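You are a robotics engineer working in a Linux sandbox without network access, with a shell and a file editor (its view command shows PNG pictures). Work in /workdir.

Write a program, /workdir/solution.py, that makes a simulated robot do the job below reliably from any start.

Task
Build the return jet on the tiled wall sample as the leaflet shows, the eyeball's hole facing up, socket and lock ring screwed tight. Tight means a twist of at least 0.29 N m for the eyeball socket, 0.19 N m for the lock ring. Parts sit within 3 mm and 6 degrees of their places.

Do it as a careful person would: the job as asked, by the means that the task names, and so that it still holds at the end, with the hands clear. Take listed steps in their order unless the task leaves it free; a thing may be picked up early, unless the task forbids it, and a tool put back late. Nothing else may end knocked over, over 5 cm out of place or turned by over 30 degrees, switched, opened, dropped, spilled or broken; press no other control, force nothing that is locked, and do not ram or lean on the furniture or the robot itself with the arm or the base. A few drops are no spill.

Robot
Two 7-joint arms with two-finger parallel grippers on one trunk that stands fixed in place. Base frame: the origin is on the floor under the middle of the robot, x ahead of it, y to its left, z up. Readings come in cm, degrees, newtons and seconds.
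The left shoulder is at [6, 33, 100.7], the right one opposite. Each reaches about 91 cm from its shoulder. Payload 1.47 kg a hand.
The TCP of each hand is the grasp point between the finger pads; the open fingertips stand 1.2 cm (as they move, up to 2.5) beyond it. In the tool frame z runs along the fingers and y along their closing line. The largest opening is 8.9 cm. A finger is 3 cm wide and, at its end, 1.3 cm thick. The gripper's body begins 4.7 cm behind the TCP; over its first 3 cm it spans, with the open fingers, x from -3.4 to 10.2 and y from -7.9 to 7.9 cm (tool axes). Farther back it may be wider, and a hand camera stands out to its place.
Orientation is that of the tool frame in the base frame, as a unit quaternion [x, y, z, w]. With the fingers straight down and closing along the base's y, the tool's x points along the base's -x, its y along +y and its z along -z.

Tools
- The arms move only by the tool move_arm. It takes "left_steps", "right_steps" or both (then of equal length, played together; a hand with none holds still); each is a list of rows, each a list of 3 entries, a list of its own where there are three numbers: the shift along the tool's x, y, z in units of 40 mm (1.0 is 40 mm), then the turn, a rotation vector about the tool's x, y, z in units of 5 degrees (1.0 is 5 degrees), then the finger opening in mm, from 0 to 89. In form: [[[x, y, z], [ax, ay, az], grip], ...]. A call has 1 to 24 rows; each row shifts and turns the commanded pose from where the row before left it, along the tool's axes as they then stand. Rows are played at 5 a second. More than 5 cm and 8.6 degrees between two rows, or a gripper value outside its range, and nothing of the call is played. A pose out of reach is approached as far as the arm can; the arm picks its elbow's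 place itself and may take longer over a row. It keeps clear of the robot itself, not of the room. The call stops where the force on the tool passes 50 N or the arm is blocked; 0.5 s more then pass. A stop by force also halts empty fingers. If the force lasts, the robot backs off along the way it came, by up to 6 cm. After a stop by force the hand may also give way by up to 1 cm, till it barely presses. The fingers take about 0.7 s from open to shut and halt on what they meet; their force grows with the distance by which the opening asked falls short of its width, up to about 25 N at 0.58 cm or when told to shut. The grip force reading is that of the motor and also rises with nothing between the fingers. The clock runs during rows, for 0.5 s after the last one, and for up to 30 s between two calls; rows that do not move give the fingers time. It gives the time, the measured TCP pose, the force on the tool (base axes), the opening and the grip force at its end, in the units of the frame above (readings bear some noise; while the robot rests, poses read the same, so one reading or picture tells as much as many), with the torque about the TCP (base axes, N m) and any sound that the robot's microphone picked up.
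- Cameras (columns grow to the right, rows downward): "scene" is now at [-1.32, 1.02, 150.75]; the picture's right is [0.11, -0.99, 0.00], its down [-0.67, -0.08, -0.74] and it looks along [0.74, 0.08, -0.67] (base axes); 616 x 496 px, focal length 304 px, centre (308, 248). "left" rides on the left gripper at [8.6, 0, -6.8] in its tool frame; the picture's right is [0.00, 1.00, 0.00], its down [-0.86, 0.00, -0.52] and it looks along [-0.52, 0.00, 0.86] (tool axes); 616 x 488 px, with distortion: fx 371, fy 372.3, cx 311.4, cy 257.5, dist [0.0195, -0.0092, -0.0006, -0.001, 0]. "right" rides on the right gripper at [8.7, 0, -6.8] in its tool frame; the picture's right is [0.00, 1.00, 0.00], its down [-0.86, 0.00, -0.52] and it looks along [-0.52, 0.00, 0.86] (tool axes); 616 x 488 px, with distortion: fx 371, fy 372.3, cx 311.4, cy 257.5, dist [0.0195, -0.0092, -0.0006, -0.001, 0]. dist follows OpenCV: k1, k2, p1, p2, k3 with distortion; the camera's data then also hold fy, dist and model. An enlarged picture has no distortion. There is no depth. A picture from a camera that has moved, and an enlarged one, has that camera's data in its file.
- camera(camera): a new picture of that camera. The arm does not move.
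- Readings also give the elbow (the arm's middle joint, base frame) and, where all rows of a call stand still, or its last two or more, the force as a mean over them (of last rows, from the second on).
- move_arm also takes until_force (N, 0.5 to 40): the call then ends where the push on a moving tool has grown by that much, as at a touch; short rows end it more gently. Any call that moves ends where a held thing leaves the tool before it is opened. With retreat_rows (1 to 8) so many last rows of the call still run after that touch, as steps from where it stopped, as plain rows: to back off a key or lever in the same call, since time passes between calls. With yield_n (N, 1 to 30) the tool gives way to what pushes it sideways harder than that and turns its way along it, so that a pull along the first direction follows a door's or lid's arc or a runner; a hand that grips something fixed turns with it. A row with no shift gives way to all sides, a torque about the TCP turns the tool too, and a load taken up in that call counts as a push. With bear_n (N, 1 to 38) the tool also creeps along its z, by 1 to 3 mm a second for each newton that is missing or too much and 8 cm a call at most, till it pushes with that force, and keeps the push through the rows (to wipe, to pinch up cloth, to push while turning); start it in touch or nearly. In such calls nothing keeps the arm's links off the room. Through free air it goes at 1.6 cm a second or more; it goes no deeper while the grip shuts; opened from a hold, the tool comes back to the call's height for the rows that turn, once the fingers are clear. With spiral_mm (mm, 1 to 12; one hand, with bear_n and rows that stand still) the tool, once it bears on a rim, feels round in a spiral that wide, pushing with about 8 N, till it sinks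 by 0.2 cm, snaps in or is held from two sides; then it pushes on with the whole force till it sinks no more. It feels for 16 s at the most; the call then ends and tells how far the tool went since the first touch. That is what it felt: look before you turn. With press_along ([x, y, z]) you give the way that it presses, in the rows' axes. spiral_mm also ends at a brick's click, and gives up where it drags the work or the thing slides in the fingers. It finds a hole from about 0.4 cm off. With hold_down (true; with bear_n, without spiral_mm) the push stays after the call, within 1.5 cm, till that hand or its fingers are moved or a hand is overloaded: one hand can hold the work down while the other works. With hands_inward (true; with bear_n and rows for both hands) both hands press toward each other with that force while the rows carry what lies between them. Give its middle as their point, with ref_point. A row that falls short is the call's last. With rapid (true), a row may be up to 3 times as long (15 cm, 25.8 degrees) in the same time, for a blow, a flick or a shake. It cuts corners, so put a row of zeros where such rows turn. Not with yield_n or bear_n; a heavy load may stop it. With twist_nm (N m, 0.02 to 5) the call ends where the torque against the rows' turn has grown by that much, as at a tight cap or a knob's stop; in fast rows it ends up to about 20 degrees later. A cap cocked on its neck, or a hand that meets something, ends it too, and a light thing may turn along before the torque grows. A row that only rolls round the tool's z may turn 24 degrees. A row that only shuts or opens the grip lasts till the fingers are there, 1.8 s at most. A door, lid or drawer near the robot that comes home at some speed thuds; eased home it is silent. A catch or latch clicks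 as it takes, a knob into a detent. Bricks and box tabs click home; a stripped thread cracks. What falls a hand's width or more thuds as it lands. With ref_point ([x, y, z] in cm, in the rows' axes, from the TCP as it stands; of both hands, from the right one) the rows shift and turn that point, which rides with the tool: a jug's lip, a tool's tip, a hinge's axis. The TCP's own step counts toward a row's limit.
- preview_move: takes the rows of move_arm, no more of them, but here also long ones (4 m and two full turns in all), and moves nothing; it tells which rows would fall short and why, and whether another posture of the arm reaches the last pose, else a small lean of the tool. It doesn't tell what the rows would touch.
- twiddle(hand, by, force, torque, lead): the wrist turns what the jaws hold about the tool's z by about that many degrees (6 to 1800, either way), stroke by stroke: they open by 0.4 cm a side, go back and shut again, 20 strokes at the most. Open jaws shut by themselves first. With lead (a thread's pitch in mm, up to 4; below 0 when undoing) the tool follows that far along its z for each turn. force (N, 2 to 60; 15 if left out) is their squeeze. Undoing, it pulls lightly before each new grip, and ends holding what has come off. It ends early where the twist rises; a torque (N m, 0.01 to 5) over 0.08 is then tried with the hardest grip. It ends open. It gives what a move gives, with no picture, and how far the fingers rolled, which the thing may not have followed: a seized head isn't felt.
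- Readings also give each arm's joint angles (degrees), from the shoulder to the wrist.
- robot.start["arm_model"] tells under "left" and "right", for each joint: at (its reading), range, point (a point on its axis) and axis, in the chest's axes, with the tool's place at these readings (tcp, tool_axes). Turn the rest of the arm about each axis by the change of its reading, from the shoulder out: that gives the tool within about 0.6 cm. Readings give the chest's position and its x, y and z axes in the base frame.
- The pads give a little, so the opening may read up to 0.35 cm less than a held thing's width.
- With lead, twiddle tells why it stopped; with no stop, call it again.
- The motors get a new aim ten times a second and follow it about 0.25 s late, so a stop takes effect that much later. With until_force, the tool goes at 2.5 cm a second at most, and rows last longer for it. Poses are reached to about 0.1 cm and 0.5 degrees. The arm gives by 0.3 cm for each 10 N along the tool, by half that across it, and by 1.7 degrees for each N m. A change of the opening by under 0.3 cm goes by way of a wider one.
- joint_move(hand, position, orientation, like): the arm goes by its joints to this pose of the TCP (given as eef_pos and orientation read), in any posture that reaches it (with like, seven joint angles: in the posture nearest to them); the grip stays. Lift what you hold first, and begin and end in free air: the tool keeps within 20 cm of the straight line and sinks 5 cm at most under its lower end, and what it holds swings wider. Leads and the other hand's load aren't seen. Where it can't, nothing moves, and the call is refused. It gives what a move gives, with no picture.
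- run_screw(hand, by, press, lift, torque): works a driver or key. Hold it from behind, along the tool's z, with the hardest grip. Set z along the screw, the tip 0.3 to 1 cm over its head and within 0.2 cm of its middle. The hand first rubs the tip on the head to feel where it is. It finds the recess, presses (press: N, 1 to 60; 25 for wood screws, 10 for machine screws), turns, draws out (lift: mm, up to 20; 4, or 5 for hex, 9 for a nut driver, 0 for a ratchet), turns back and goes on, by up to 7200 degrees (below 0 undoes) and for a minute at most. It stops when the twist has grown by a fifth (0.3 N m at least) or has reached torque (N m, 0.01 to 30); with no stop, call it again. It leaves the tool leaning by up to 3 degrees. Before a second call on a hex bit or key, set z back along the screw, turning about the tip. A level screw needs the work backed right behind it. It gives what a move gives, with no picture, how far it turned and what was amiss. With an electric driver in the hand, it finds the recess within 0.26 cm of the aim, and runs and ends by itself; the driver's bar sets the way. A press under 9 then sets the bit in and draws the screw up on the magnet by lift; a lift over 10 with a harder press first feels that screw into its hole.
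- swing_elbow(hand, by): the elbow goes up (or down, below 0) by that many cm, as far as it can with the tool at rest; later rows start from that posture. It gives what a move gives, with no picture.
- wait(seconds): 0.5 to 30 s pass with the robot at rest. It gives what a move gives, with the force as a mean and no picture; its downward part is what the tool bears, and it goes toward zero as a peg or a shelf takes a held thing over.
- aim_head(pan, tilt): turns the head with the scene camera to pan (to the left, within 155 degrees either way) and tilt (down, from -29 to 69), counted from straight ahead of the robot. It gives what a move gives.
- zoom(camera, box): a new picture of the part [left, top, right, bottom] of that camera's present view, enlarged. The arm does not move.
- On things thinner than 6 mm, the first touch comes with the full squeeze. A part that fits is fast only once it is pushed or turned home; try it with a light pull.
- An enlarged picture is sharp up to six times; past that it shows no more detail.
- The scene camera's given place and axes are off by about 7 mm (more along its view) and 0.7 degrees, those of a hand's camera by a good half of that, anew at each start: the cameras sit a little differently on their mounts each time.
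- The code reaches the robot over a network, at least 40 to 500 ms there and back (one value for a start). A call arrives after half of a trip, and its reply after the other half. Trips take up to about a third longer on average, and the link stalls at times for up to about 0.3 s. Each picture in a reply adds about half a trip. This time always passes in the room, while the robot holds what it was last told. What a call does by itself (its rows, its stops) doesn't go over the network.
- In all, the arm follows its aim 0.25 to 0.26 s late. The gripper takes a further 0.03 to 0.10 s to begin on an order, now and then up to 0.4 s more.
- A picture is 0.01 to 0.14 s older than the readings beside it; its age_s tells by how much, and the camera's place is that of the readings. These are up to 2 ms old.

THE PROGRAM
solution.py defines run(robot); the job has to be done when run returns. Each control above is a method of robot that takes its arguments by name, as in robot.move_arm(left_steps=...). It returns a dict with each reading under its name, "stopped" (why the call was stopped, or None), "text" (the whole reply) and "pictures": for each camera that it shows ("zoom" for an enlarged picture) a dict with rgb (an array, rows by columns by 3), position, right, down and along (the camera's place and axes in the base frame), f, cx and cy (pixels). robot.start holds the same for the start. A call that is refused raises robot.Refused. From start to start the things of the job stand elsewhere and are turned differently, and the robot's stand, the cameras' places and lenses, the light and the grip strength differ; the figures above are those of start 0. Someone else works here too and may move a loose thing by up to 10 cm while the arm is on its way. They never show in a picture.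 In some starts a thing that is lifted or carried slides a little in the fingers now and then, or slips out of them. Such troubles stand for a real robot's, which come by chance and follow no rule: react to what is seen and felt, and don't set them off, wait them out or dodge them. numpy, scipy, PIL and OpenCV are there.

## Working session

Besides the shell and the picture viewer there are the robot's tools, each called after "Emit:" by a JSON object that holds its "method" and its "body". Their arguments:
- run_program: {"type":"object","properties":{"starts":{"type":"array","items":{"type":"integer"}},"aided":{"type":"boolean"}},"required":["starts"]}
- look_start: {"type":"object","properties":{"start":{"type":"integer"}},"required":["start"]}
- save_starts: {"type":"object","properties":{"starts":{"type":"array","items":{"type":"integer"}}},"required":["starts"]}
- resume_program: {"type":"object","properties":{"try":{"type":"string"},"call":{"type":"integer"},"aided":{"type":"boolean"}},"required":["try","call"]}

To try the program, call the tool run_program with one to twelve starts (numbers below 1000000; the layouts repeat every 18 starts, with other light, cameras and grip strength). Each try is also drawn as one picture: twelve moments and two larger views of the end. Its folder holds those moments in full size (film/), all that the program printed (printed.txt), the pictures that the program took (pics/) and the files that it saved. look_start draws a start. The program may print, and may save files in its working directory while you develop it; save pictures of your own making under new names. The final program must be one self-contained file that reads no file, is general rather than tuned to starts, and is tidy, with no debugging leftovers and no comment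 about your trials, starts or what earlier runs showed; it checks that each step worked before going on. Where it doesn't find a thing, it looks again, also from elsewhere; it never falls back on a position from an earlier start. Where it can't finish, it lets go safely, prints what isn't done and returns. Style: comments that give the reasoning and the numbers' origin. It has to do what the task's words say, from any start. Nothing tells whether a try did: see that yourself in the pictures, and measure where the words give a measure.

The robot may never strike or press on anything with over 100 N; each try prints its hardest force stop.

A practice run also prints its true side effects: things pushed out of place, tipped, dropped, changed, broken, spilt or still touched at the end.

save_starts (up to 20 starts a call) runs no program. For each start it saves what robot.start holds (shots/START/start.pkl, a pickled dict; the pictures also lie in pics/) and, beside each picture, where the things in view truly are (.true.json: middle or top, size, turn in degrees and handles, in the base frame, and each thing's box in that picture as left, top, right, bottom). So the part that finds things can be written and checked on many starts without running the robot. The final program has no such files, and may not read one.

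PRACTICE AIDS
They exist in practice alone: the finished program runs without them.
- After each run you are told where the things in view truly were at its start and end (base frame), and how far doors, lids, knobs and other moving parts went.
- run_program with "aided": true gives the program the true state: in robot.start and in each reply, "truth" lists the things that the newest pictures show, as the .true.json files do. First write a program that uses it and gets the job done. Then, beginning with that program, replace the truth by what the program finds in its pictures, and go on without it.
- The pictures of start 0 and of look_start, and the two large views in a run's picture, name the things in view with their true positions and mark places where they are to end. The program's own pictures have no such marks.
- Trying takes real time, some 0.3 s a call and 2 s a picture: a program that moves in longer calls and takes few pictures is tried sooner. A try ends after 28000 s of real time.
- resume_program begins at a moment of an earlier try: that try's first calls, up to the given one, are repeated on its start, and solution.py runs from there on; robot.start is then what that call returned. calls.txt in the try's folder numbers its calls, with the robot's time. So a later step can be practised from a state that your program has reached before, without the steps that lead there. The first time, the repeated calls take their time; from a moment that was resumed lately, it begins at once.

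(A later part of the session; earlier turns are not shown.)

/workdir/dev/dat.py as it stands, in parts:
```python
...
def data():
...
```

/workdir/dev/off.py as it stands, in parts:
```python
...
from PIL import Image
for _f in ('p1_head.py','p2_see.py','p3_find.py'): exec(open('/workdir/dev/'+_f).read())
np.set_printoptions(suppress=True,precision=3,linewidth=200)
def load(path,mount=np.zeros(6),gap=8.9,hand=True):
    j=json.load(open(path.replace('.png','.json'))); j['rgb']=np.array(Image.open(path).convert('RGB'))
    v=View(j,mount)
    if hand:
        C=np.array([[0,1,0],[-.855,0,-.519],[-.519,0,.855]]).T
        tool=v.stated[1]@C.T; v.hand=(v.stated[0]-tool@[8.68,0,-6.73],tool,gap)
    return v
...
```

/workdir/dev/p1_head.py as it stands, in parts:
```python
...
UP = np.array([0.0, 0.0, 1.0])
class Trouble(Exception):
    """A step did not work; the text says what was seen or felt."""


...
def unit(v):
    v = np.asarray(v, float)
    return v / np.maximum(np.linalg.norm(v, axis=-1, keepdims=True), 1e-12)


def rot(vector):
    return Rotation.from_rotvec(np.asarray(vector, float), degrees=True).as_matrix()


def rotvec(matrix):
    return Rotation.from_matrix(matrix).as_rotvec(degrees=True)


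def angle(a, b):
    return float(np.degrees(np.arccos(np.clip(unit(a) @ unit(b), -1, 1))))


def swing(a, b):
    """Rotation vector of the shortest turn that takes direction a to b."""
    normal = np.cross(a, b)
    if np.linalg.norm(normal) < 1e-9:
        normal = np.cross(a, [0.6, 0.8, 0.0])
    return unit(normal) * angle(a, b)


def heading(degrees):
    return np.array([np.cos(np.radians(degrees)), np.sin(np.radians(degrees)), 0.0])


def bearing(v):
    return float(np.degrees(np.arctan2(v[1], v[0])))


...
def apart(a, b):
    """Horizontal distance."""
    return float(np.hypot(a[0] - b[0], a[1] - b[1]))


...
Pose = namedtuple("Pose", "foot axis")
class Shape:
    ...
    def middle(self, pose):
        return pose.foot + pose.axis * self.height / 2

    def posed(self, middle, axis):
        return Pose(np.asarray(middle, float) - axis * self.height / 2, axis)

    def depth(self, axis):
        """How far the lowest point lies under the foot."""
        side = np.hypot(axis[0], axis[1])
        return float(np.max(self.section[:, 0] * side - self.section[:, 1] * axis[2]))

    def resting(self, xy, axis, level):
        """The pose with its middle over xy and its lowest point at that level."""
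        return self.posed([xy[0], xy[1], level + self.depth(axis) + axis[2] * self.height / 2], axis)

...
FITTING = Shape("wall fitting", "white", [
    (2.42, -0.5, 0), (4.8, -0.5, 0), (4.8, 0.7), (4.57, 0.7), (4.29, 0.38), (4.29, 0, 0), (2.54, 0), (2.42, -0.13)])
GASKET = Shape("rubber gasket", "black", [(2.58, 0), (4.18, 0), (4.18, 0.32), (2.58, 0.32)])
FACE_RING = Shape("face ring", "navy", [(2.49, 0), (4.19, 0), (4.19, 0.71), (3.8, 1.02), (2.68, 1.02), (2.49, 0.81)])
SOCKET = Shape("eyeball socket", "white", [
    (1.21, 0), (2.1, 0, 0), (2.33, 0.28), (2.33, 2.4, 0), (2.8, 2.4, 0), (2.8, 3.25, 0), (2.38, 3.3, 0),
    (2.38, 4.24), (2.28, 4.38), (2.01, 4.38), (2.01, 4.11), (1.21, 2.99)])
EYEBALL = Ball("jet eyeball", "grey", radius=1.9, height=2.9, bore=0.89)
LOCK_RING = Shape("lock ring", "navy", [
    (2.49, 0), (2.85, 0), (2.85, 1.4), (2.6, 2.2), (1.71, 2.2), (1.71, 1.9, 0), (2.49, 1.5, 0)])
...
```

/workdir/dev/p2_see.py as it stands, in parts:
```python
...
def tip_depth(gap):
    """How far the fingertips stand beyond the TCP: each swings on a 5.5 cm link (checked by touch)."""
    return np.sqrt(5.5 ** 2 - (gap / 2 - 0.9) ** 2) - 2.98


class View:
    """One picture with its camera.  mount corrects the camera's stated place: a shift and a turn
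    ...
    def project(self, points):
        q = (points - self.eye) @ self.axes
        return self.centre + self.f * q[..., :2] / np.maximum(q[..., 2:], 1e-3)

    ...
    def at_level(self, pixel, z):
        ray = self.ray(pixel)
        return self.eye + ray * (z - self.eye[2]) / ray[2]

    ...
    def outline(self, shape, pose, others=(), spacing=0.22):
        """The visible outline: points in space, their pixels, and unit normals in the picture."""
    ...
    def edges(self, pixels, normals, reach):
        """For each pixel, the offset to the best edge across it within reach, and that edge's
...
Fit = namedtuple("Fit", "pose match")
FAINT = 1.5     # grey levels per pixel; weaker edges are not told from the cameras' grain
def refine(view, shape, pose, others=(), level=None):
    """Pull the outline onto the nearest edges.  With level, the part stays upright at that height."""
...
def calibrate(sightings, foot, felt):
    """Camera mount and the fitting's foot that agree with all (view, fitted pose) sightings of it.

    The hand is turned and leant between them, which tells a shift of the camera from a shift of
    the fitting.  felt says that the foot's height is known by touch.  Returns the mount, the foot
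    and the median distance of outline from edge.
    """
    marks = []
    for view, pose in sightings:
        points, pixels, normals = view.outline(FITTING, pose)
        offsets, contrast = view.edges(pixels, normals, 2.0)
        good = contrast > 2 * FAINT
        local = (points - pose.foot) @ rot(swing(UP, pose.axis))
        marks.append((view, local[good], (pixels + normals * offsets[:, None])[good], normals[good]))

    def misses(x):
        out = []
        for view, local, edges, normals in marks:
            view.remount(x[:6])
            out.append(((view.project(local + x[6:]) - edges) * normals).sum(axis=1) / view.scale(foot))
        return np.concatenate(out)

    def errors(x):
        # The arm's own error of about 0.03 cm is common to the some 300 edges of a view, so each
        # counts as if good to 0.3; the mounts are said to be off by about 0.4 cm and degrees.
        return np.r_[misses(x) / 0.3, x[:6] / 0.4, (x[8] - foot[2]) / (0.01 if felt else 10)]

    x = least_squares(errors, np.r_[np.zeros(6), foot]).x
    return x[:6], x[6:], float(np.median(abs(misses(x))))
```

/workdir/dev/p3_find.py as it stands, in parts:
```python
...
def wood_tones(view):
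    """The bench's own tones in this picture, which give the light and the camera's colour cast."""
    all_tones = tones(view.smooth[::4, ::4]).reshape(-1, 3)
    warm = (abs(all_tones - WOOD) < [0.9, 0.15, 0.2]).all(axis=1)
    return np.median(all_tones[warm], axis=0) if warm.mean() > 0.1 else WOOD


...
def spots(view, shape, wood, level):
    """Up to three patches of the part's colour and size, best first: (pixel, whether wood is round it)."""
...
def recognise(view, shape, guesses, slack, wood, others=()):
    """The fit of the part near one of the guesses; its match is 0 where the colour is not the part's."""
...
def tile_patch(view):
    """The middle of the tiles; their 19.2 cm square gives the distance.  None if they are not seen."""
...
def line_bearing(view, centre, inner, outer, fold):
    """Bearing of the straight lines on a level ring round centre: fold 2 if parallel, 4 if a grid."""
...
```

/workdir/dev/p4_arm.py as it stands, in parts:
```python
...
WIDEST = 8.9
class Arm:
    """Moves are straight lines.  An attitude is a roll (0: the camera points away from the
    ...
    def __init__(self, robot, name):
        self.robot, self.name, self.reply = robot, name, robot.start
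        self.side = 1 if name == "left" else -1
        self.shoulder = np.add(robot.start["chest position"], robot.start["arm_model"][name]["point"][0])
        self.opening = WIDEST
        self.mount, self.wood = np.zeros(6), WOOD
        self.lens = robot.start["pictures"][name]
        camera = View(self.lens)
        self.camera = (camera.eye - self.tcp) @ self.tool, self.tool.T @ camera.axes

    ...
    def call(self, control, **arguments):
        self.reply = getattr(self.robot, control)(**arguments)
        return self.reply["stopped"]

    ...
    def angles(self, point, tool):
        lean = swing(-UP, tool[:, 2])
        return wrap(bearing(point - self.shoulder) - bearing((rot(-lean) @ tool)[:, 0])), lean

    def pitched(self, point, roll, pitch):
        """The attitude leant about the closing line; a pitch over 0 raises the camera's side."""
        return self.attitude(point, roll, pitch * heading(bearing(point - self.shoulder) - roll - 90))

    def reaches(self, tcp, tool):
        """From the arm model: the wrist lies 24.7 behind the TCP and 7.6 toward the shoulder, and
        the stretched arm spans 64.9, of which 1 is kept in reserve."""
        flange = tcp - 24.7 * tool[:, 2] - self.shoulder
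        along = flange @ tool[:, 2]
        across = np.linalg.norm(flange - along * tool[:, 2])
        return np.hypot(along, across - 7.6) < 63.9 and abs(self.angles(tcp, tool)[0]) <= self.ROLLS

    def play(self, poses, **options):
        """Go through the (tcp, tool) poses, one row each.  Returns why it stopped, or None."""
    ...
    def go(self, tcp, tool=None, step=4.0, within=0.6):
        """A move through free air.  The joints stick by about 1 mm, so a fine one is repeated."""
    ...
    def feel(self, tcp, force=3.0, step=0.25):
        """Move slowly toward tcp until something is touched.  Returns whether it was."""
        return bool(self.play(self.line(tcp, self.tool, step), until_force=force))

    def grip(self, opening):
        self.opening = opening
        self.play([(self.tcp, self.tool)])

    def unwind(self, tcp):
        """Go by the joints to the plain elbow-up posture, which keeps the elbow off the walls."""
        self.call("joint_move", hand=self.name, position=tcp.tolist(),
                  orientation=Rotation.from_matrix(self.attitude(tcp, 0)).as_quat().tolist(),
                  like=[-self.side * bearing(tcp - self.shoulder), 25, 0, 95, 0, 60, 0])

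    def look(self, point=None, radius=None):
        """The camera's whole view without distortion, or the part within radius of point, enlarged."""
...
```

```bash
cd /workdir/dev && cat > p5_job.py <<'E'


# ---------------------------------------------------------------- the job

# Levels over the floor of the fitting's recess, measured in pictures and by touch.
BENCH, RAILS, TILES, RIM = -4.3, -2.6, -0.5, 0.7

# seat: the level of the part's foot when fitted; lands: the level at which it first meets its thread.
# band: the height over the foot at which it is gripped; bite: how far past that the fingertips go.
# match: the least share of its outline that must be seen.  lead: the thread's pitch in mm.
# twists: N m to tighten with, half as much again as asked or more; the later ones if the pads slip.
Step = namedtuple("Step", "shape seat lands band bite match lead twists")
STEPS = (Step(GASKET, 0.0, 0.0, 0.16, 0.46, 0.45, 0, ()),
         Step(FACE_RING, 0.37, 0.37, 0.35, 0.3, 0.55, 0, ()),
         Step(SOCKET, -0.9, -0.2, 2.85, 0.3, 0.55, 2.5, (0.45, 0.38, 0.33)),
         Step(EYEBALL, 2.22, 2.22, 1.45, 0.2, 0.6, 0, ()),
         Step(LOCK_RING, 2.63, 3.1, 0.7, 0.35, 0.55, 2.0, (0.36, 0.3, 0.25)))
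ROUNDS = 14     # of looking and acting, for one part; without trouble it takes two to four


def hand_points(opening):
    """Points on the fingers and on the rest of the hand in tool axes, from the gripper's data."""
    def box(xs, ys, zs):
        spans = [np.linspace(a, b, int(abs(b - a) / 1.2) + 2) for a, b in (xs, ys, zs)]
        points = np.stack(np.meshgrid(*spans), axis=-1).reshape(-1, 3)
        return np.vstack([points, points * [1, -1, 1]])

    tip, inner = tip_depth(opening), opening / 2
    fingers = box((-1.5, 1.5), (inner, inner + 1.3), (tip - 2.5, tip))
    links = box((-1.5, 1.5), (inner, inner + 3.4), (-4.7, tip - 2.5))
    body = box((-3.4, 10.2), (0, 7.9), (-7.7, -4.7))
    wrist = box((-5, 5), (0, 5), (-12, -10))
    return fingers, np.vstack([links, body, wrist])


def opening_for(step):
    return min(2 * step.shape.radius + 1.4, WIDEST)


class Job:
    """Each round looks at where the part really is and then does what that calls for, so a part
    that was moved, slid or fell is dealt with like any other."""

    def __init__(self, robot):
        self.robot = robot
        self.arms = [Arm(robot, "right"), Arm(robot, "left")]
        self.arm = self.arms[0]     # the one at work; the other is parked
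        self.foot = None            # of the fitting
        self.square = 0.0           # bearing of the sample's edges
        self.rest = None            # middle of the gasket's rest and bearing of its rails
        self.places = {}            # shape: pose, of the loose parts as last seen
        self.fitted = {}            # shape: level, of the parts that are in place
        self.held = None            # pose in tool axes of the part in the hand

    # ------------------------------------------------------------ getting about

    def solids(self, but=None):
        """The fitting and what is in it, as (shape, pose)."""
        return [(shape, Pose(self.foot + UP * level, UP))
                for shape, level in {FITTING: 0.0, **self.fitted}.items() if shape is not but]

    def off_sample(self, points):
        """How far the points lie outside the 20.8 cm square of the sample, seen from above."""
        return abs((points - self.foot) @ rot(UP * self.square))[..., :2].max(axis=-1) - 10.4

    def room(self, tcp, tool, step, pose):
        """The least distance from the open hand to all but this part and what it lies on."""
        fingers, rest = (points @ tool.T + tcp for points in hand_points(opening_for(step)))
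        points = np.vstack([fingers, rest])
        level = points[:, 2] - self.foot[2]
        lowest = pose.foot[2] - step.shape.depth(pose.axis) - self.foot[2]
        drums = [(shape.middle(p), shape.radius if p.axis[2] > 0.9 else np.hypot(shape.radius, shape.height / 2),
                  p.foot[2] + shape.depth(-p.axis) * 0 + max(shape.section @ [np.hypot(*p.axis[:2]), p.axis[2]]))
                 for shape, p in [*self.solids(), *self.places.items()] if shape is not step.shape]
        if self.rest is not None:
            drums.append((self.rest[0], 7.1, self.foot[2] + RAILS))
        things = [(np.full(len(points), -9.0), BENCH), (self.off_sample(points), TILES)]
        things += [(np.hypot(*(points - middle)[:, :2].T) - radius, top - self.foot[2]) for middle, radius, top in drums]
        gaps = [np.maximum(aside, level - top)[len(fingers) * (top < lowest + 0.1):].min() for aside, top in things]
        # The leaflet stands behind the sample and the parts, at times closely, and leans back.
        leaflet = max(self.foot[0] + 16, pose.foot[0] + step.shape.radius + 2.5) + (level - BENCH) / 4
        return min(*gaps, (leaflet - points[:, 0]).min())

    def travel(self, tcp, tool):
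        """Take the hand there over the top of everything, turning it well in front of the leaflet."""
        arm = self.arm
        if apart(arm.tcp, tcp) > 3 or np.linalg.norm(rotvec(arm.tool.T @ tool)) > 15:
            for end, attitude, drawn_back in ((arm.tcp, arm.tool, False), (arm.tcp, arm.tool, True),
                                              (tcp, tool, True), (tcp, tool, False)):
                point = np.array([min(end[0], self.foot[0] + 3) if drawn_back else end[0], end[1],
                                  max(end[2], self.foot[2] + 9)])
                if np.linalg.norm(point - arm.tcp) > 1 or np.linalg.norm(rotvec(arm.tool.T @ attitude)) > 15:
                    arm.go(point, arm.attitude(point, *arm.angles(end, attitude)))
        arm.go(tcp, tool)

    def park(self):
        self.travel(self.arm.home, self.arm.attitude(self.arm.home, 0))

    def use(self, arm):
        if arm is not self.arm:
            self.park()
            self.arm = arm

    def use_for(self, point):
        """Change hands if the point lies well over on the other hand's side."""
        if point[1] * self.arm.side < -7:
            self.use(next(arm for arm in self.arms if arm is not self.arm))

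    # ------------------------------------------------------------ finding the fitting

    def likely_places(self):
        """Where the fitting may be: where it was, then wherever the head camera sees the tiles."""
        if self.foot is not None:
            yield self.foot
            self.park()
        for pan, tilt in ((0, 45), (25, 45), (-25, 45), (0, 25), (0, 65)):
            self.robot.aim_head(pan=pan, tilt=tilt)
            tiles = tile_patch(View(self.robot.camera(camera="scene")["pictures"]["scene"]))
            if tiles is not None:
                yield tiles + UP * 2

    def find_fitting(self):
        arm, known = self.arm, self.foot is not None
        for place in self.likely_places():
            tcp = place + UP * 17
            (self.travel if known else arm.go)(tcp, arm.pitched(tcp, 0, 20))
            view = arm.look(place, 12)
            # The head camera's height is good to about 3 cm.
            levels = [self.foot[2]] if known else place[2] + np.arange(-3.5, 3.6, 0.7)
            found = fit(view, FITTING, [Pose(np.array([*place[:2], z]), UP) for z in levels], 10, upright=known)
            if found.match > (0.35 if self.fitted else 0.55):
                self.foot = found.pose.foot
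                self.square = line_bearing(view, self.foot + UP * TILES, 5.8, 9, 4)
                return
        raise Trouble("the wall fitting is not to be seen")

    def calibrate(self):
        """Work out how this hand's camera sits, from the empty fitting seen four ways and touched."""
        arm, sightings = self.arm, []
        for height, roll, pitch in ((13, 0, 25), (9, -100, 0), (9, 80, 0), (3.2, 0, 0)):
            tcp = self.foot + UP * height
            if height > 5:
                self.travel(tcp, arm.pitched(tcp, roll, pitch))
            else:
                arm.mount, self.foot, _ = calibrate(sightings, self.foot, felt=False)
                arm.go(self.foot + UP * 9, arm.attitude(tcp, roll))
                arm.go(self.foot + UP * height, within=0.15)
            view = arm.look(self.foot, 6.5)
            found = fit(view, FITTING, [Pose(self.foot + UP * z, UP) for z in (-0.6, 0, 0.6)], 2 if height > 5 else 0.6)
            if found.match < 0.5:
                raise Trouble("the wall fitting is not where it was")
            sightings.append((view, found.pose))
        # The open fingertips just span the fitting's rim.
        if not arm.feel(self.foot + UP * 1.0, step=0.12):
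            raise Trouble("the rim of the wall fitting is not felt")
        felt = np.array([*self.foot[:2], arm.tcp[2] - tip_depth(arm.gap) - RIM])
        arm.mount, self.foot, error = calibrate(sightings, felt, felt=True)
        if error > 0.06:
            raise Trouble("the views of the wall fitting do not agree")

    def sight_fitting(self, view, part):
        """Bring the fitting's place up to date from a view in which the (shape, pose) part may cover some of it."""
        shape = SOCKET if SOCKET in self.fitted else FITTING
        level = UP * self.fitted.get(shape, 0.0)
        found = fit(view, shape, [Pose(self.foot + level, UP)], 0.6, [*self.solids(but=shape), part], upright=True)
        if found.match < 0.45:
            raise Trouble(f"the {shape.name} is not where it was")
        self.foot = found.pose.foot - level

    # ------------------------------------------------------------ finding the parts

    def supports(self, step, point):
        """The heights of the flat things that the part may lie on there."""
        if self.off_sample(point) < 0:
            return [self.foot[2] + TILES]
        return [self.foot[2] + level for level in ((BENCH, RAILS) if step.shape is GASKET else (BENCH,))]

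    def settle(self, view, step, pose):
        """A part that is close to lying flat does lie flat, which fixes its place better."""
        for z in self.supports(step, pose.foot):
            if angle(pose.axis, UP) < 4 and abs(pose.foot[2] - z) < 0.5 and apart(pose.foot, self.foot) > 5:
                return refine(view, step.shape, Pose(view.at_level(view.project(pose.foot), z), UP),
                              self.solids(), z).pose
        return pose

    def identify(self, step, wide, pixel):
        """Enlarge a patch of the part's colour and see whether it is the part, upright or not."""
        arm, shape = self.arm, step.shape
        point = wide.at_level(pixel, self.foot[2] + TILES + shape.height / 2)
        levels = self.supports(step, point)
        if apart(point, self.foot) < 5:
            levels = [self.foot[2] + level for level in (step.lands, RIM, max(step.lands, RIM) + 1)]
        view = arm.look(wide.at_level(pixel, levels[-1] + shape.height / 2), shape.radius + 2.5)
        best = Fit(None, 0.0)
        for axes in ([UP], [-UP] + [rot(heading(b) * tilt) @ UP for tilt in (20, 45, 90) for b in range(0, 360, 30)]):
            guesses = [shape.resting(wide.at_level(pixel, z + shape.height / 2), axis, z) for z in levels for axis in axes]
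            found = recognise(view, shape, guesses, 2.0, arm.wood, self.solids())
            if found.match > best.match + 0.05:
                best = found
            if best.match > step.match + 0.15:
                break
        if best.match < step.match:
            return False
        pose = self.places[shape] = self.settle(view, step, best.pose)
        if shape is GASKET and abs(pose.foot[2] - self.foot[2] - RAILS) < 0.01:
            self.rest = pose.foot, line_bearing(view, pose.foot, 0, 2.2, 2)
        return True

    def survey(self, point, roll=0):
        """Look straight down round the point and note the loose parts.  Returns those seen."""
        self.use_for(point)
        arm, tcp = self.arm, np.array([*point[:2], self.foot[2] + 20])
        self.travel(tcp, arm.pitched(tcp, roll, 30 if roll == 0 else 0))
        wide = arm.look()
        arm.wood = wood_tones(wide)
        seen = []
        for step in STEPS:
            if step.shape not in self.fitted:
                level = self.foot[2] + BENCH + step.shape.height / 2
                # The leaflet's drawings have neither wood nor tiles round them.
                if any(self.identify(step, wide, pixel) for pixel, on_wood in spots(wide, step.shape, arm.wood, level)
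                       if on_wood or self.off_sample(wide.at_level(pixel, self.foot[2])) < 2):
                    seen.append(step.shape)
        return seen

    def search(self, step):
        """Survey the bench from one place after another, beginning where the hand is."""
        near = [self.foot + [0, y, 0] for y in (-22, 0, 22)]
        far = [self.foot + [x, y, 0] for x in (-10, 8) for y in (-36, -18, 0, 18, 36)]
        here = self.arm.tcp
        for points, roll in ((near, 0), (far, 0), ([point - [6, 0, 0] for point in near], 150)):
            for point in sorted(points, key=lambda p: apart(p, here)):
                if step.shape in self.survey(point, roll):
                    return
        raise Lost(f"the {step.shape.name} is not to be seen")

    # ------------------------------------------------------------ taking a part

    def grip_at(self, step, pose, tool):
        """The TCP that puts the pads on the part's band.  A leant finger has one corner lower,
        and a flat part is then taken near that corner."""
        band = pose.foot + pose.axis * step.band
        sine = abs(tool[2, 0])
        inward = min(1.5, 0.18 / max(sine, 1e-6))
        low_side = -np.sign(tool[2, 0]) * tool[:, 0]
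        bite = step.bite if pose.axis[2] > 0.7 else 0.7
        tip = band + tool[:, 2] * bite - low_side * (1.5 - inward)
        if not self.on_rails(pose):
            lowest = pose.foot[2] - step.shape.depth(pose.axis)
            tip[2] = max(tip[2], lowest + 0.05 + 1.5 * sine)
        return tip - tool[:, 2] * tip_depth(2 * step.shape.radius)

    def on_rails(self, pose):
        return self.rest is not None and np.linalg.norm(pose.foot - self.rest[0]) < 1.2

    def choose_grip(self, step, pose):
        """(TCP, tool, room) of the grip that best combines room round the hand with little lean."""
        arm, grips = self.arm, []
        for roll in [arm.roll, *range(-150, 151, 10)]:
            for pitch in range(0, 61, 10):
                tool = arm.pitched(pose.foot, roll, pitch)
                closing = tool[:, 1] - pose.axis * (tool[:, 1] @ pose.axis)
                if angle(tool[:, 1], closing) > 12:
                    continue
                tool = rot(swing(tool[:, 1], closing)) @ tool
                tcp = self.grip_at(step, pose, tool)
                # The gasket overhangs its rails at the sides only.
                if self.on_rails(pose) and abs(tool[:, 1] @ heading(self.rest[1])) > 0.2 or not arm.reaches(tcp, tool):
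                    continue
                room, skew = self.room(tcp, tool, step, pose), angle(-tool[:, 2], pose.axis)
                cost = skew + 10 * (skew > 5) + 0.02 * abs(roll - arm.roll) + 0.02 * abs(roll) - 40 * min(room, 1.2)
                grips.append((cost, tcp, tool, room))
        if not grips:
            raise Lost(f"the {step.shape.name} is out of reach")
        return min(grips, key=lambda grip: grip[0])[1:]

    def approach(self, step):
        """Hover over the part with open fingers and see exactly where it is."""
        shape = step.shape
        if shape not in self.places:
            self.search(step)
        self.use_for(self.places[shape].foot)
        arm, pose = self.arm, self.places.pop(shape)
        tcp, tool, _ = self.choose_grip(step, pose)
        arm.opening = opening_for(step)
        self.travel(tcp + UP * (shape.height - step.band + 3.5), tool)
        view = arm.look(shape.middle(pose), 7 if apart(pose.foot, self.foot) < 3 else shape.radius + 2)
        found = recognise(view, shape, [pose], 1.5, arm.wood, self.solids())
        if found.match < step.match:
            raise Trouble(f"the {shape.name} is not where it was")
        pose = self.places[shape] = self.settle(view, step, found.pose)
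        if apart(pose.foot, self.foot) < 3:
            self.sight_fitting(view, (shape, pose))
        return pose

    def reach_round(self, step, pose, tcp, tool):
        """Bring the open fingers down either side of the part."""
        arm = self.arm
        arm.go(tcp + UP * (step.shape.height - step.band + step.bite + 0.5), tool, step=1.5, within=0.1)
        if arm.feel(tcp) and arm.tcp[2] > tcp[2] + 0.3:
            raise Trouble(f"a finger comes down on something at the {step.shape.name}")

    def pick(self, step, pose):
        arm, width = self.arm, 2 * step.shape.radius
        tcp, tool, room = self.choose_grip(step, pose)
        if room < -0.4:
            raise Trouble(f"there is no room to take the {step.shape.name}")
        self.travel(tcp + UP * (step.shape.height - step.band + 3.5), tool)
        self.reach_round(step, pose, tcp, tool)
        arm.grip(0)
        del self.places[step.shape]
        if not width - 0.45 < arm.gap < width + 0.3:
            raise Trouble(f"the fingers close to {arm.gap} cm on the {step.shape.name}")
        self.held = Pose((pose.foot - arm.tcp) @ arm.tool, pose.axis @ arm.tool)
        arm.go(arm.tcp + UP * max(self.foot[2] + RIM + 1 - pose.foot[2], 2.5), step=1.0)
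        self.see_held(step, arm.look(step.shape.middle(self.carried()), step.shape.radius + 2))

    # ------------------------------------------------------------ carrying and placing

    def carried(self):
        return Pose(self.arm.tcp + self.arm.tool @ self.held.foot, self.arm.tool @ self.held.axis)

    def see_held(self, step, view):
        """Measure how the part sits in the fingers now.  It can slide, and swivel between the pads."""
        arm, shape, last = self.arm, step.shape, self.carried()
        found = fit(view, shape, [last], 1.0)
        if found.match < step.match + 0.15:
            swivelled = [shape.posed(shape.middle(last) + arm.tool[:, 2] * out, rot(arm.tool[:, 1] * by) @ last.axis)
                         for by in range(-45, 46, 9) for out in (0, 0.6)]
            found = max(found, fit(view, shape, swivelled, 1.5), key=lambda f: f.match)
        if found.match < step.match - 0.1:
            raise Trouble(f"the {shape.name} is not seen in the hand")
        self.held = Pose((found.pose.foot - arm.tcp) @ arm.tool, found.pose.axis @ arm.tool)

    def holding(self, foot, roll):
        """(TCP, tool) at which the held part stands upright with its foot there."""
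        tool = self.arm.attitude(foot, roll) @ rot(swing(self.held.axis, -UP))
        return foot - tool @ self.held.foot, tool

    def carry(self, foot):
        """Take the part there.  It stays low, so that it would not fall far, and rises only to
        pass over the fitting, 9.5 cm from whose axis the fingers and any part are clear of it."""
        arm, here = self.arm, self.carried().foot
        out = (here - self.foot) * [1, 1, 0]
        gate = self.foot * [1, 1, 0] + unit(out) * min(np.linalg.norm(out), 9.5)
        over = max(shape.height + pose.foot[2] for shape, pose in self.solids()) + 1.2
        heights = [max(here[2], foot[2], over)] * 2
        for point in (gate + UP * here[2], gate + UP * heights[0], foot * [1, 1, 0] + UP * heights[1], foot):
            if np.linalg.norm(point - self.carried().foot) > 0.5:
                tool = arm.attitude(point, *arm.angles(arm.tcp, arm.tool))
                arm.go(point - tool @ self.held.foot, tool, step=2.0)

    def let_go(self, step, pose):
        self.arm.grip(opening_for(step))
        self.held, self.places[step.shape] = None, pose

    def set_down(self, step):
        """Stand the part on the near corner of the tiles, to take it again squarely."""
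        arm = self.arm
        corners = [self.foot + 9.5 * heading(self.square + 45 + 90 * k) + UP * TILES for k in range(4)]
        spot = min(corners, key=lambda corner: apart(corner, arm.shoulder))
        self.carry(spot + UP * 3)
        self.see_held(step, arm.look(step.shape.middle(self.carried()), step.shape.radius + 2))
        roll = self.roll_for(step, spot, arm.roll)
        arm.go(*self.holding(spot + UP * 3, roll))
        arm.feel(self.holding(spot - UP * 0.6, roll)[0])
        self.let_go(step, Pose(spot, UP))

    def roll_for(self, step, foot, wanted):
        """The roll nearest to the wanted one at which the hand can hold the part upright there."""
        for roll in sorted([wanted, *range(-150, 151, 15)], key=lambda r: abs(r - wanted)):
            tcp, tool = self.holding(foot, roll)
            if self.arm.reaches(tcp, tool) and self.room(tcp + UP, tool, step, Pose(foot, UP)) > 0:
                return roll
        raise Trouble(f"the {step.shape.name} cannot be held upright")

    def insert(self, step):
        """Line the part up over its seat by sight and lower it till it touches.
        Returns False, still holding it, if it is to be screwed but sits askew in the hand."""
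        arm, shape = self.arm, step.shape
        high = max(step.lands, RIM) + 3
        self.carry(self.foot + UP * high)
        for _ in range(6):
            if step.lead and angle(self.held.axis, -UP) > 3.5:
                return False
            # A thread is started with one long turn, so the wrist is wound back beforehand.
            roll = self.roll_for(step, self.foot + UP * max(step.lands, RIM), -150 if step.lead else arm.roll)
            arm.go(*self.holding(self.foot + UP * high, roll), step=2.0, within=0.1)
            view = arm.look(self.foot + UP * high, 7)
            self.see_held(step, view)
            self.sight_fitting(view, (shape, self.carried()))
            if apart(self.carried().foot, self.foot) > 0.3 or angle(self.carried().axis, UP) > 2:
                continue
            low = self.foot + UP * (max(step.lands, RIM) + 0.9)
            arm.go(*self.holding(low, roll), step=1.0, within=0.06)
            before = self.held
            self.see_held(step, arm.look(shape.middle(self.carried()), shape.radius + 2))
            if np.linalg.norm(self.held.foot - before.foot) < 0.12 and angle(self.held.axis, before.axis) < 2:
                arm.feel(self.holding(self.foot + UP * (step.lands - 0.5), roll)[0], force=4, step=0.15)
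                if not step.lead or self.carried().foot[2] < self.foot[2] + step.lands + 0.2:
                    return True
        raise Trouble(f"the {shape.name} does not line up with its seat")

    def deliver(self, step):
        if (step.lead and angle(self.held.axis, -UP) > 3.5) or not self.insert(step):
            self.set_down(step)
            return
        if step.lead:
            self.start_thread()
        self.let_go(step, Pose(self.foot + UP * step.lands, UP))

    def nudge(self, pose):
        """Push a ring that hangs on the rim to the middle, with an open finger level with the rim."""
        arm, inward = self.arm, unit((self.foot - pose.foot) * [1, 1, 0])
        roll = (bearing(self.foot - arm.shoulder) - bearing(inward)) % 180 - 90
        tool = arm.attitude(self.foot, roll)
        tcp = np.array([*pose.foot[:2], self.foot[2] + RIM + 0.15 + tip_depth(WIDEST)])
        self.travel(tcp + UP * 3, tool)
        arm.feel(tcp)
        arm.feel(np.array([*(self.foot + inward * (WIDEST / 2 - GASKET.radius))[:2], arm.tcp[2]]), force=5, step=0.1)

    # ------------------------------------------------------------ screwing

    def start_thread(self):
        """Turn the held part 300 degrees clockwise about its own axis while bearing on it lightly."""
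        arm = self.arm
        for _ in range(2):
            foot = self.carried().foot
            turns = [rot(-UP * by) for by in np.linspace(0, 150, 20)[1:]]
            if arm.play([(foot + turn @ (arm.tcp - foot), turn @ arm.tool) for turn in turns], bear_n=5, twist_nm=0.2):
                break

    def twiddle(self, step, by, torque):
        """Returns whether the torque was reached, and how far the fingers rolled."""
        arm = self.arm
        stopped = arm.call("twiddle", hand=arm.name, by=by, force=12, torque=torque, lead=step.lead)
        arm.opening = min(arm.gap, WIDEST)
        return "torque asked" in (stopped or ""), abs(arm.reply["fingers rolled"])

    def screw(self, step, pose):
        """Run the part down its thread and tighten it.  Returns whether it is tight."""
        arm, level = self.arm, pose.foot[2] - self.foot[2]
        pose = Pose(self.foot + UP * level, UP)
        caught = level < step.lands - 0.07
        tool = arm.attitude(self.foot, -60 if caught else -150)
        tcp = self.grip_at(step, pose, tool)
        self.travel(tcp + UP * (step.shape.height - step.band + 3.5), tool)
        self.reach_round(step, pose, tcp, tool)
        arm.go(tcp, tool, within=0.07)
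        if not caught:
            arm.grip(0)
            self.held = Pose((pose.foot - arm.tcp) @ arm.tool, UP @ arm.tool)
            self.start_thread()
            self.let_go(step, pose)
            return False
        self.places[step.shape] = Pose(self.foot + UP * step.seat, UP)
        if not self.twiddle(step, max(level - step.seat, 0) * 3600 / step.lead + 200, 0.1)[0]:
            return False
        # The last 30 degrees take up the twist.  It is tight when it twice takes the torque
        # without turning.  Short strokes, since slipping pads would drag the loose sample round.
        for torque in step.twists:
            firm = 0
            for _ in range(4):
                reached, rolled = self.twiddle(step, 50, torque)
                if not reached:
                    break
                firm += rolled < 8
                if firm == 2:
                    return True
        return False

    # ------------------------------------------------------------ the whole

    def recover(self, step):
        """After trouble: open an empty hand, rise, and make sure of the fitting's place."""
        arm = self.arm
        if arm.gap < 2 * step.shape.radius - 0.6 or arm.gap > 2 * step.shape.radius + 0.4:
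            self.held = None
        if self.held is None:
            arm.grip(max(opening_for(step), min(arm.gap, WIDEST)))
            self.places.pop(step.shape, None)
        self.find_fitting()

    def install(self, step):
        shape, tight, troubled = step.shape, False, False
        for _ in range(ROUNDS):
            try:
                if troubled:
                    self.recover(step)
                    troubled = False
                if self.held is None:
                    pose = self.approach(step)
                    off, level = apart(shape.middle(pose), self.foot), pose.foot[2] - self.foot[2]
                    centred = off < 0.25 and angle(pose.axis, UP) < 3
                    if centred and abs(level - step.seat) < 0.2 and (tight or not step.lead):
                        del self.places[shape]
                        self.fitted[shape] = step.seat
                        return
                    if centred and step.lead and level < step.lands + 0.2:
                        tight = self.screw(step, pose)
                    elif shape.radius > 4 and off < 1.5:
                        self.nudge(pose)
                    else:
                        self.pick(step, pose)
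                if self.held is not None:
                    self.deliver(step)
            except Trouble as trouble:
                print(f"Trying again: {trouble}.")
                troubled = True
        raise Lost(f"the {shape.name} would not go in")

    def build(self):
        for arm in self.arms:
            arm.go(np.array([*arm.tcp[:2], max(arm.tcp[2], arm.home[2] + 2)]))
            arm.unwind(arm.home)
        for arm in self.arms:
            self.use(arm)
            self.find_fitting()
            self.calibrate()
            self.survey(self.foot + [0, 22 * arm.side, 0])
        for step in STEPS:
            self.install(step)
            print(f"The {step.shape.name} is in place.")
        self.park()


def run(robot):
    job = Job(robot)
    try:
        job.build()
    except (Trouble, Lost) as trouble:
        print("Not done:", trouble)
E
python3 - <<'E'
s=open('p1_head.py').read()
s=s.replace('''    """A step did not work; the text says what was seen or felt."""
''','''    """A step did not work and is worth another try; the text says what was seen or felt."""


class Lost(Exception):
    """The job cannot be finished."""
''')
open('p1_head.py','w').write(s)
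s=open('p4_arm.py').read()
s=s.replace('''        self.opening = WIDEST
''','''        self.home = self.shoulder + [40, 0, 5]      # parked clear of the bench and the other arm
        self.opening = WIDEST
''',1)
open('p4_arm.py','w').write(s)
s=open('p5_job.py').read()
s=s.replace("p.foot[2] + shape.depth(-p.axis) * 0 + max(","p.foot[2] + max(")
open('p5_job.py','w').write(s)
E
cat > dbg.py <<'E'


# ======== development wrapper
import time as _time
np.set_printoptions(suppress=True,precision=2,linewidth=220)
_LOG=open('log.txt','w')
_S=dict(n=0,t=0,truth={},k=0)
def _log(*a):
    print('%4d %6.1f'%(_S['n'],_S['t']),*a,file=_LOG,flush=True)
class _Proxy:
    def __init__(s,r): s._r=r; s.start=r.start; s.Refused=r.Refused
    def __getattr__(s,n):
        f=getattr(s._r,n)
        def g(**k):
            _S['n']+=1
            r=f(**k); _S['t']=r.get('time',_S['t'])
            if 'truth' in r and r.get('pictures'): _S['truth']={t['name']:t for t in r['truth']}
            if r.get('stopped'): _log('    stop',n,r['stopped'][:110])
            if n=='twiddle': _log('    twiddle',k['by'],k['torque'],'rolled',r.get('fingers rolled'),r[k['hand']+'_eef_pos'])
            return r
        return g
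def _tr(shape):
    t=_S['truth'].get(shape.name)
    return '' if not t else 'TRUE %s z%s tilt %s'%(t['centre'],t['foot_top_z'],t['tilt'])
def _ps(shape,p): return 'mid %s foot z %.2f tilt %.1f'%(shape.middle(p),p.foot[2],angle(p.axis,UP))
_fit0=fit
def fit(view,shape,guesses,slack,others=(),upright=False,keep=3):
    f=_fit0(view,shape,guesses,slack,others,upright,keep)
    _log('      fit',shape.name,'n%d %.2f'%(len(guesses),f.match),_ps(shape,f.pose),_tr(shape))
    return f
def _wrap(name):
    f=getattr(Job,name)
    def g(self,*a,**k):
        a0=getattr(getattr(a[0],'shape',None),'name','') if a and isinstance(a[0],Step) else ''
        if name not in ('choose_grip','see_held','reach_round','start_thread'): _log(name,a0,self.arm.name)
        r=f(self,*a,**k); A=self.arm
        if name=='choose_grip':
            ro,le=A.angles(r[0],r[1]); _log('    grip',r[0],'roll %.0f lean %.1f room %.2f'%(ro,np.linalg.norm(le),r[2]))
        if name=='see_held': _log('    held',self.held.foot,'skew %.1f gap %.2f'%(angle(self.held.axis,-UP),A.gap))
        if name=='reach_round': _log('    reached',A.tcp-a[2])
        if name in('insert','start_thread'): _log('   ',name,r,self.carried().foot-self.foot,A.reply[A.name+'_wrist_force'])
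        if name=='calibrate': _log('    mount',A.mount,'foot',self.foot,'square %.0f'%self.square)
        return r
    setattr(Job,name,g)
for _n in 'find_fitting calibrate survey search approach choose_grip reach_round pick see_held set_down insert nudge start_thread screw recover'.split():
    if hasattr(Job,_n): _wrap(_n)
_init=Trouble.__init__
def _ti(self,*a): _log('!! TROUBLE',*a); _init(self,*a)
Trouble.__init__=_ti
_run=run
def run(robot):
    t=_time.process_time(); _run(_Proxy(robot)); _log('END cpu %.0f'%(_time.process_time()-t))
E
cat > mk.sh <<'E'
#!/bin/bash
cd /workdir/dev; cat p1_head.py p2_see.py p3_find.py p4_arm.py p5_job.py "$@" > ../solution.py; python3 -m py_compile ../solution.py && wc -l ../solution.py
E
chmod +x mk.sh; ./mk.sh dbg.py
```

```text
1165 ../solution.py
```

Emit:
{"method": "run_program", "body": {"starts": [7], "aided": true}}

```text
start 7: the program ran to its end; ended at 94 s after 57 calls; force stops 0; side effects: none; picture: runs/017_start7/film.png
truly, at the start (base frame, cm): rubber gasket middle [58.6, 20.0, 75.9], turned -114.0 degrees; face ring middle [71.1, 24.8, 74.5], turned -86.0 degrees; jet eyeball middle [73.0, -15.7, 75.4], turned -84.0 degrees; eyeball socket middle [57.8, -22.1, 76.2], turned -103.0 degrees; lock ring middle [74.2, -24.5, 75.1], turned -125.0 degrees; gasket rest middle [58.6, 20.0, 74.8], turned -114.0 degrees; tiled wall sample middle [65.5, 0.0, 76.5], turned -90.0 degrees
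truly, at the end (base frame, cm): rubber gasket middle [58.6, 20.0, 75.9], turned -114.0 degrees; face ring middle [71.1, 24.8, 74.5], turned -86.0 degrees; jet eyeball middle [73.0, -15.7, 75.4], turned -84.0 degrees; eyeball socket middle [57.8, -22.1, 76.2], turned -103.0 degrees; lock ring middle [74.2, -24.5, 75.1], turned -125.0 degrees; tiled wall sample middle [65.5, 0.0, 76.5], turned -90.0 degrees; gasket rest middle [58.6, 20.0, 74.8], turned -114.0 degrees; leaflet middle [101.5, 5.1, 87.3], turned -77.0 degrees
Not done: the wall fitting is not to be seen
```

```bash
cd /workdir/runs/017_start7; cat log.txt | cut -c1-200; ls pics
```

```text
   4   10.2 find_fitting  right
   8   15.2       fit wall fitting n11 0.89 mid [65.56 -0.3  78.28] foot z 77.93 tilt 0.9 
   8   15.2 calibrate  right
  10   18.2       fit wall fitting n3 0.97 mid [65.61 -0.19 78.33] foot z 77.98 tilt 0.7 
  13   24.5       fit wall fitting n3 0.97 mid [65.77  0.07 78.37] foot z 78.02 tilt 0.7 
  16   32.0       fit wall fitting n3 0.96 mid [65.26 -0.07 78.3 ] foot z 77.95 tilt 0.5 
  19   37.5       fit wall fitting n3 0.94 mid [65.45  0.06 78.51] foot z 78.16 tilt 0.4 
  20   41.7     stop move_arm stopped in row 12 (right hand): the force on the tool changed by as much as was asked; the commanded pose now 
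  20   41.7     mount [ 0.03  0.08 -0.37  0.1  -1.37 -0.94] foot [65.49  0.05 78.29] square 90
  20   41.7 survey  right
  25   47.2       fit rubber gasket n3 0.58 mid [65.06  0.62 78.38] foot z 78.22 tilt 0.4 TRUE [58.6, 20.0, 75.9] z[75.7, 76.1] tilt 0
  25   47.2       fit rubber gasket n111 0.65 mid [65.06  0.63 78.38] foot z 78.54 tilt 179.7 TRUE [58.6, 20.0, 75.9] z[75.7, 76.1] tilt 0
  26   47.2       fit face ring n1 0.20 mid [ 75.05 -24.01  74.23] foot z 73.73 tilt 6.6 TRUE [71.1, 24.8, 74.5] z[74.0, 75.1] tilt 0
  26   47.2       fit face ring n37 0.21 mid [ 74.   -24.62  75.67] foot z 75.19 tilt 20.7 TRUE [71.1, 24.8, 74.5] z[74.0, 75.1] tilt 0
  27   47.2       fit eyeball socket n1 0.87 mid [ 57.72 -21.77  76.38] foot z 74.19 tilt 1.2 TRUE [57.8, -22.1, 76.2] z[74.0, 78.4] tilt 0
  28   47.2       fit jet eyeball n1 0.97 mid [ 72.74 -15.14  75.64] foot z 74.19 tilt 1.3 TRUE [73.0, -15.7, 75.4] z[74.0, 76.9] tilt 0
  29   47.2       fit lock ring n1 0.92 mid [ 74.08 -23.95  75.  ] foot z 73.90 tilt 0.8 TRUE [74.2, -24.5, 75.1] z[74.0, 76.2] tilt 0
  31   57.6 find_fitting  left
  34   61.6       fit wall fitting n1 0.41 mid [65.71 -0.52 78.64] foot z 78.29 tilt 0.0 
  41   75.6       fit wall fitting n1 0.45 mid [65.71 -0.49 78.64] foot z 78.29 tilt 0.0 
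  45   79.9       fit wall fitting n1 0.41 mid [65.61 -0.55 78.64] foot z 78.29 tilt 0.0 
  49   84.4       fit wall fitting n1 0.44 mid [65.65 -0.52 78.64] foot z 78.29 tilt 0.0 
  53   88.8       fit wall fitting n1 0.43 mid [65.55 -0.46 78.64] foot z 78.29 tilt 0.0 
  57   93.2       fit wall fitting n1 0.45 mid [65.7  -0.49 78.64] foot z 78.29 tilt 0.0 
  57   93.2 !! TROUBLE the wall fitting is not to be seen
  57   93.2 END cpu 8
000_left.json
000_left.png
000_right.json
000_right.png
000_scene.json
000_scene.png
008_scene.json
008_scene.png
010_zoom.json
010_zoom.png
013_zoom.json
013_zoom.png
017_zoom.json
017_zoom.png
021_zoom.json
021_zoom.png
025_zoom.json
025_zoom.png
032_zoom.json
032_zoom.png
033_zoom.json
033_zoom.png
034_zoom.json
034_zoom.png
035_zoom.json
035_zoom.png
036_zoom.json
036_zoom.png
038_zoom.json
038_zoom.png
044_zoom.json
044_zoom.png
049_scene.json
049_scene.png
053_zoom.json
053_zoom.png
055_scene.json
055_scene.png
057_zoom.json
057_zoom.png
059_scene.json
059_scene.png
061_zoom.json
061_zoom.png
063_scene.json
063_scene.png
065_zoom.json
065_zoom.png
067_scene.json
067_scene.png
069_zoom.json
069_zoom.png
```

```bash
cd /workdir/dev && python3 - <<'E'
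s=open('p2_see.py').read()
a=s.index('def calibrate(')
b=s.index('    def misses(x):')
s=s[:a]+'''def sighting(view, pose):
    """The fitting's clear edges in a view: (view, points on the fitting, their pixels, normals)."""
    points, pixels, normals = view.outline(FITTING, pose)
    offsets, contrast = view.edges(pixels, normals, 2.0)
    good = contrast > 2 * FAINT
    local = (points - pose.foot) @ rot(swing(UP, pose.axis))
    return view, local[good], (pixels + normals * offsets[:, None])[good], normals[good]


def calibrate(sightings, foot, felt):
    """Camera mount and the fitting's foot that agree with all sightings of it.

    The hand is turned and leant between them, which tells a shift of the camera from a shift of
    the fitting.  felt says that the foot's height is known by touch.  Returns the mount, the foot
    and the median distance of outline from edge.
    """
'''+s[b:].replace('in marks:','in sightings:')
open('p2_see.py','w').write(s)
s=open('p5_job.py').read()
s=s.replace("sightings.append((view, found.pose))","sightings.append(sighting(view, found.pose))")
s=s.replace('''            found = fit(view, FITTING, [Pose(np.array([*place[:2], z]), UP) for z in levels], 10, upright=known)
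''','''            found = fit(view, FITTING, [Pose(np.array([*place[:2], z]), UP) for z in levels], 10, upright=arm.mount.any())
''')
open('p5_job.py','w').write(s)
E
./mk.sh dbg.py; python3 -c "
import pickle;print(pickle.load(open('m7b.pkl','rb')))"; sed -n 1,12p ../runs/017_start7/calls.txt
```

```text
1166 ../solution.py
{'right': array([-0.14390544,  0.20265554, -0.2787928 ,  0.52304463, -0.2674944 ,
       -0.15521128]), 'left': array([-0.16389612,  0.10775346, -0.34342561, -0.2854991 , -0.27565194,
        0.03883138])}
1 1.0 s move_arm
2 4.9 s joint_move
3 6.1 s move_arm
4 10.2 s joint_move
5 11.7 s aim_head
6 12.1 s camera
7 15.2 s move_arm
8 15.6 s zoom
9 18.2 s move_arm
10 18.6 s zoom
11 23.4 s move_arm
12 24.5 s move_arm
```

Emit:
{"method": "run_program", "body": {"starts": [7], "aided": true}}

```text
start 7: the program ran to its end; ended at 607 s after 338 calls; force stops 0; side effects: none; picture: runs/018_start7/film.png
truly, at the start (base frame, cm): rubber gasket middle [58.6, 20.0, 75.9], turned -114.0 degrees; face ring middle [71.1, 24.8, 74.5], turned -86.0 degrees; jet eyeball middle [73.0, -15.7, 75.4], turned -84.0 degrees; eyeball socket middle [57.8, -22.1, 76.2], turned -103.0 degrees; lock ring middle [74.2, -24.5, 75.1], turned -125.0 degrees; gasket rest middle [58.6, 20.0, 74.8], turned -114.0 degrees; tiled wall sample middle [65.5, 0.0, 76.5], turned -90.0 degrees
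truly, at the end (base frame, cm): rubber gasket middle [65.4, -0.1, 78.5], turned -129.0 degrees; face ring middle [65.5, 0.0, 79.2], turned -109.0 degrees; jet eyeball middle [69.3, -7.8, 79.4], turned -74.0 degrees; eyeball socket middle [65.5, 0.0, 79.6], turned 52.0 degrees; lock ring middle [74.2, -24.5, 75.1], turned -125.0 degrees; tiled wall sample middle [65.5, 0.0, 76.5], turned -90.0 degrees; gasket rest middle [58.6, 20.0, 74.8], turned -114.0 degrees; leaflet middle [101.5, 5.1, 87.3], turned -77.0 degrees
The rubber gasket is in place.
The face ring is in place.
The eyeball socket is in place.
Trying again: the right hand stopped in row 1 (right hand): the held thing left the tool; the commanded pose is now the measured one.
Trying again: the jet eyeball is not where it was.
Trying again: the jet eyeball is not where it was.
Trying again: the jet eyeball is not where it was.
Trying again: the jet eyeball is not where it was.
Trying again: the jet eyeball is not where it was.
Trying again: the jet eyeball is not where it was.
Trying again: the jet eyeball is not where it was.
Trying again: the jet eyeball is not where it was.
Trying again: the jet eyeball is not where it was.
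Trying again: the jet eyeball is not where it was.
Trying again: the jet eyeball is not where it was.
Trying again: the jet eyeball is not where it was.
Trying again: the fingers close to 0.0 cm on the jet eyeball.
Not done: the jet eyeball would not go in
```

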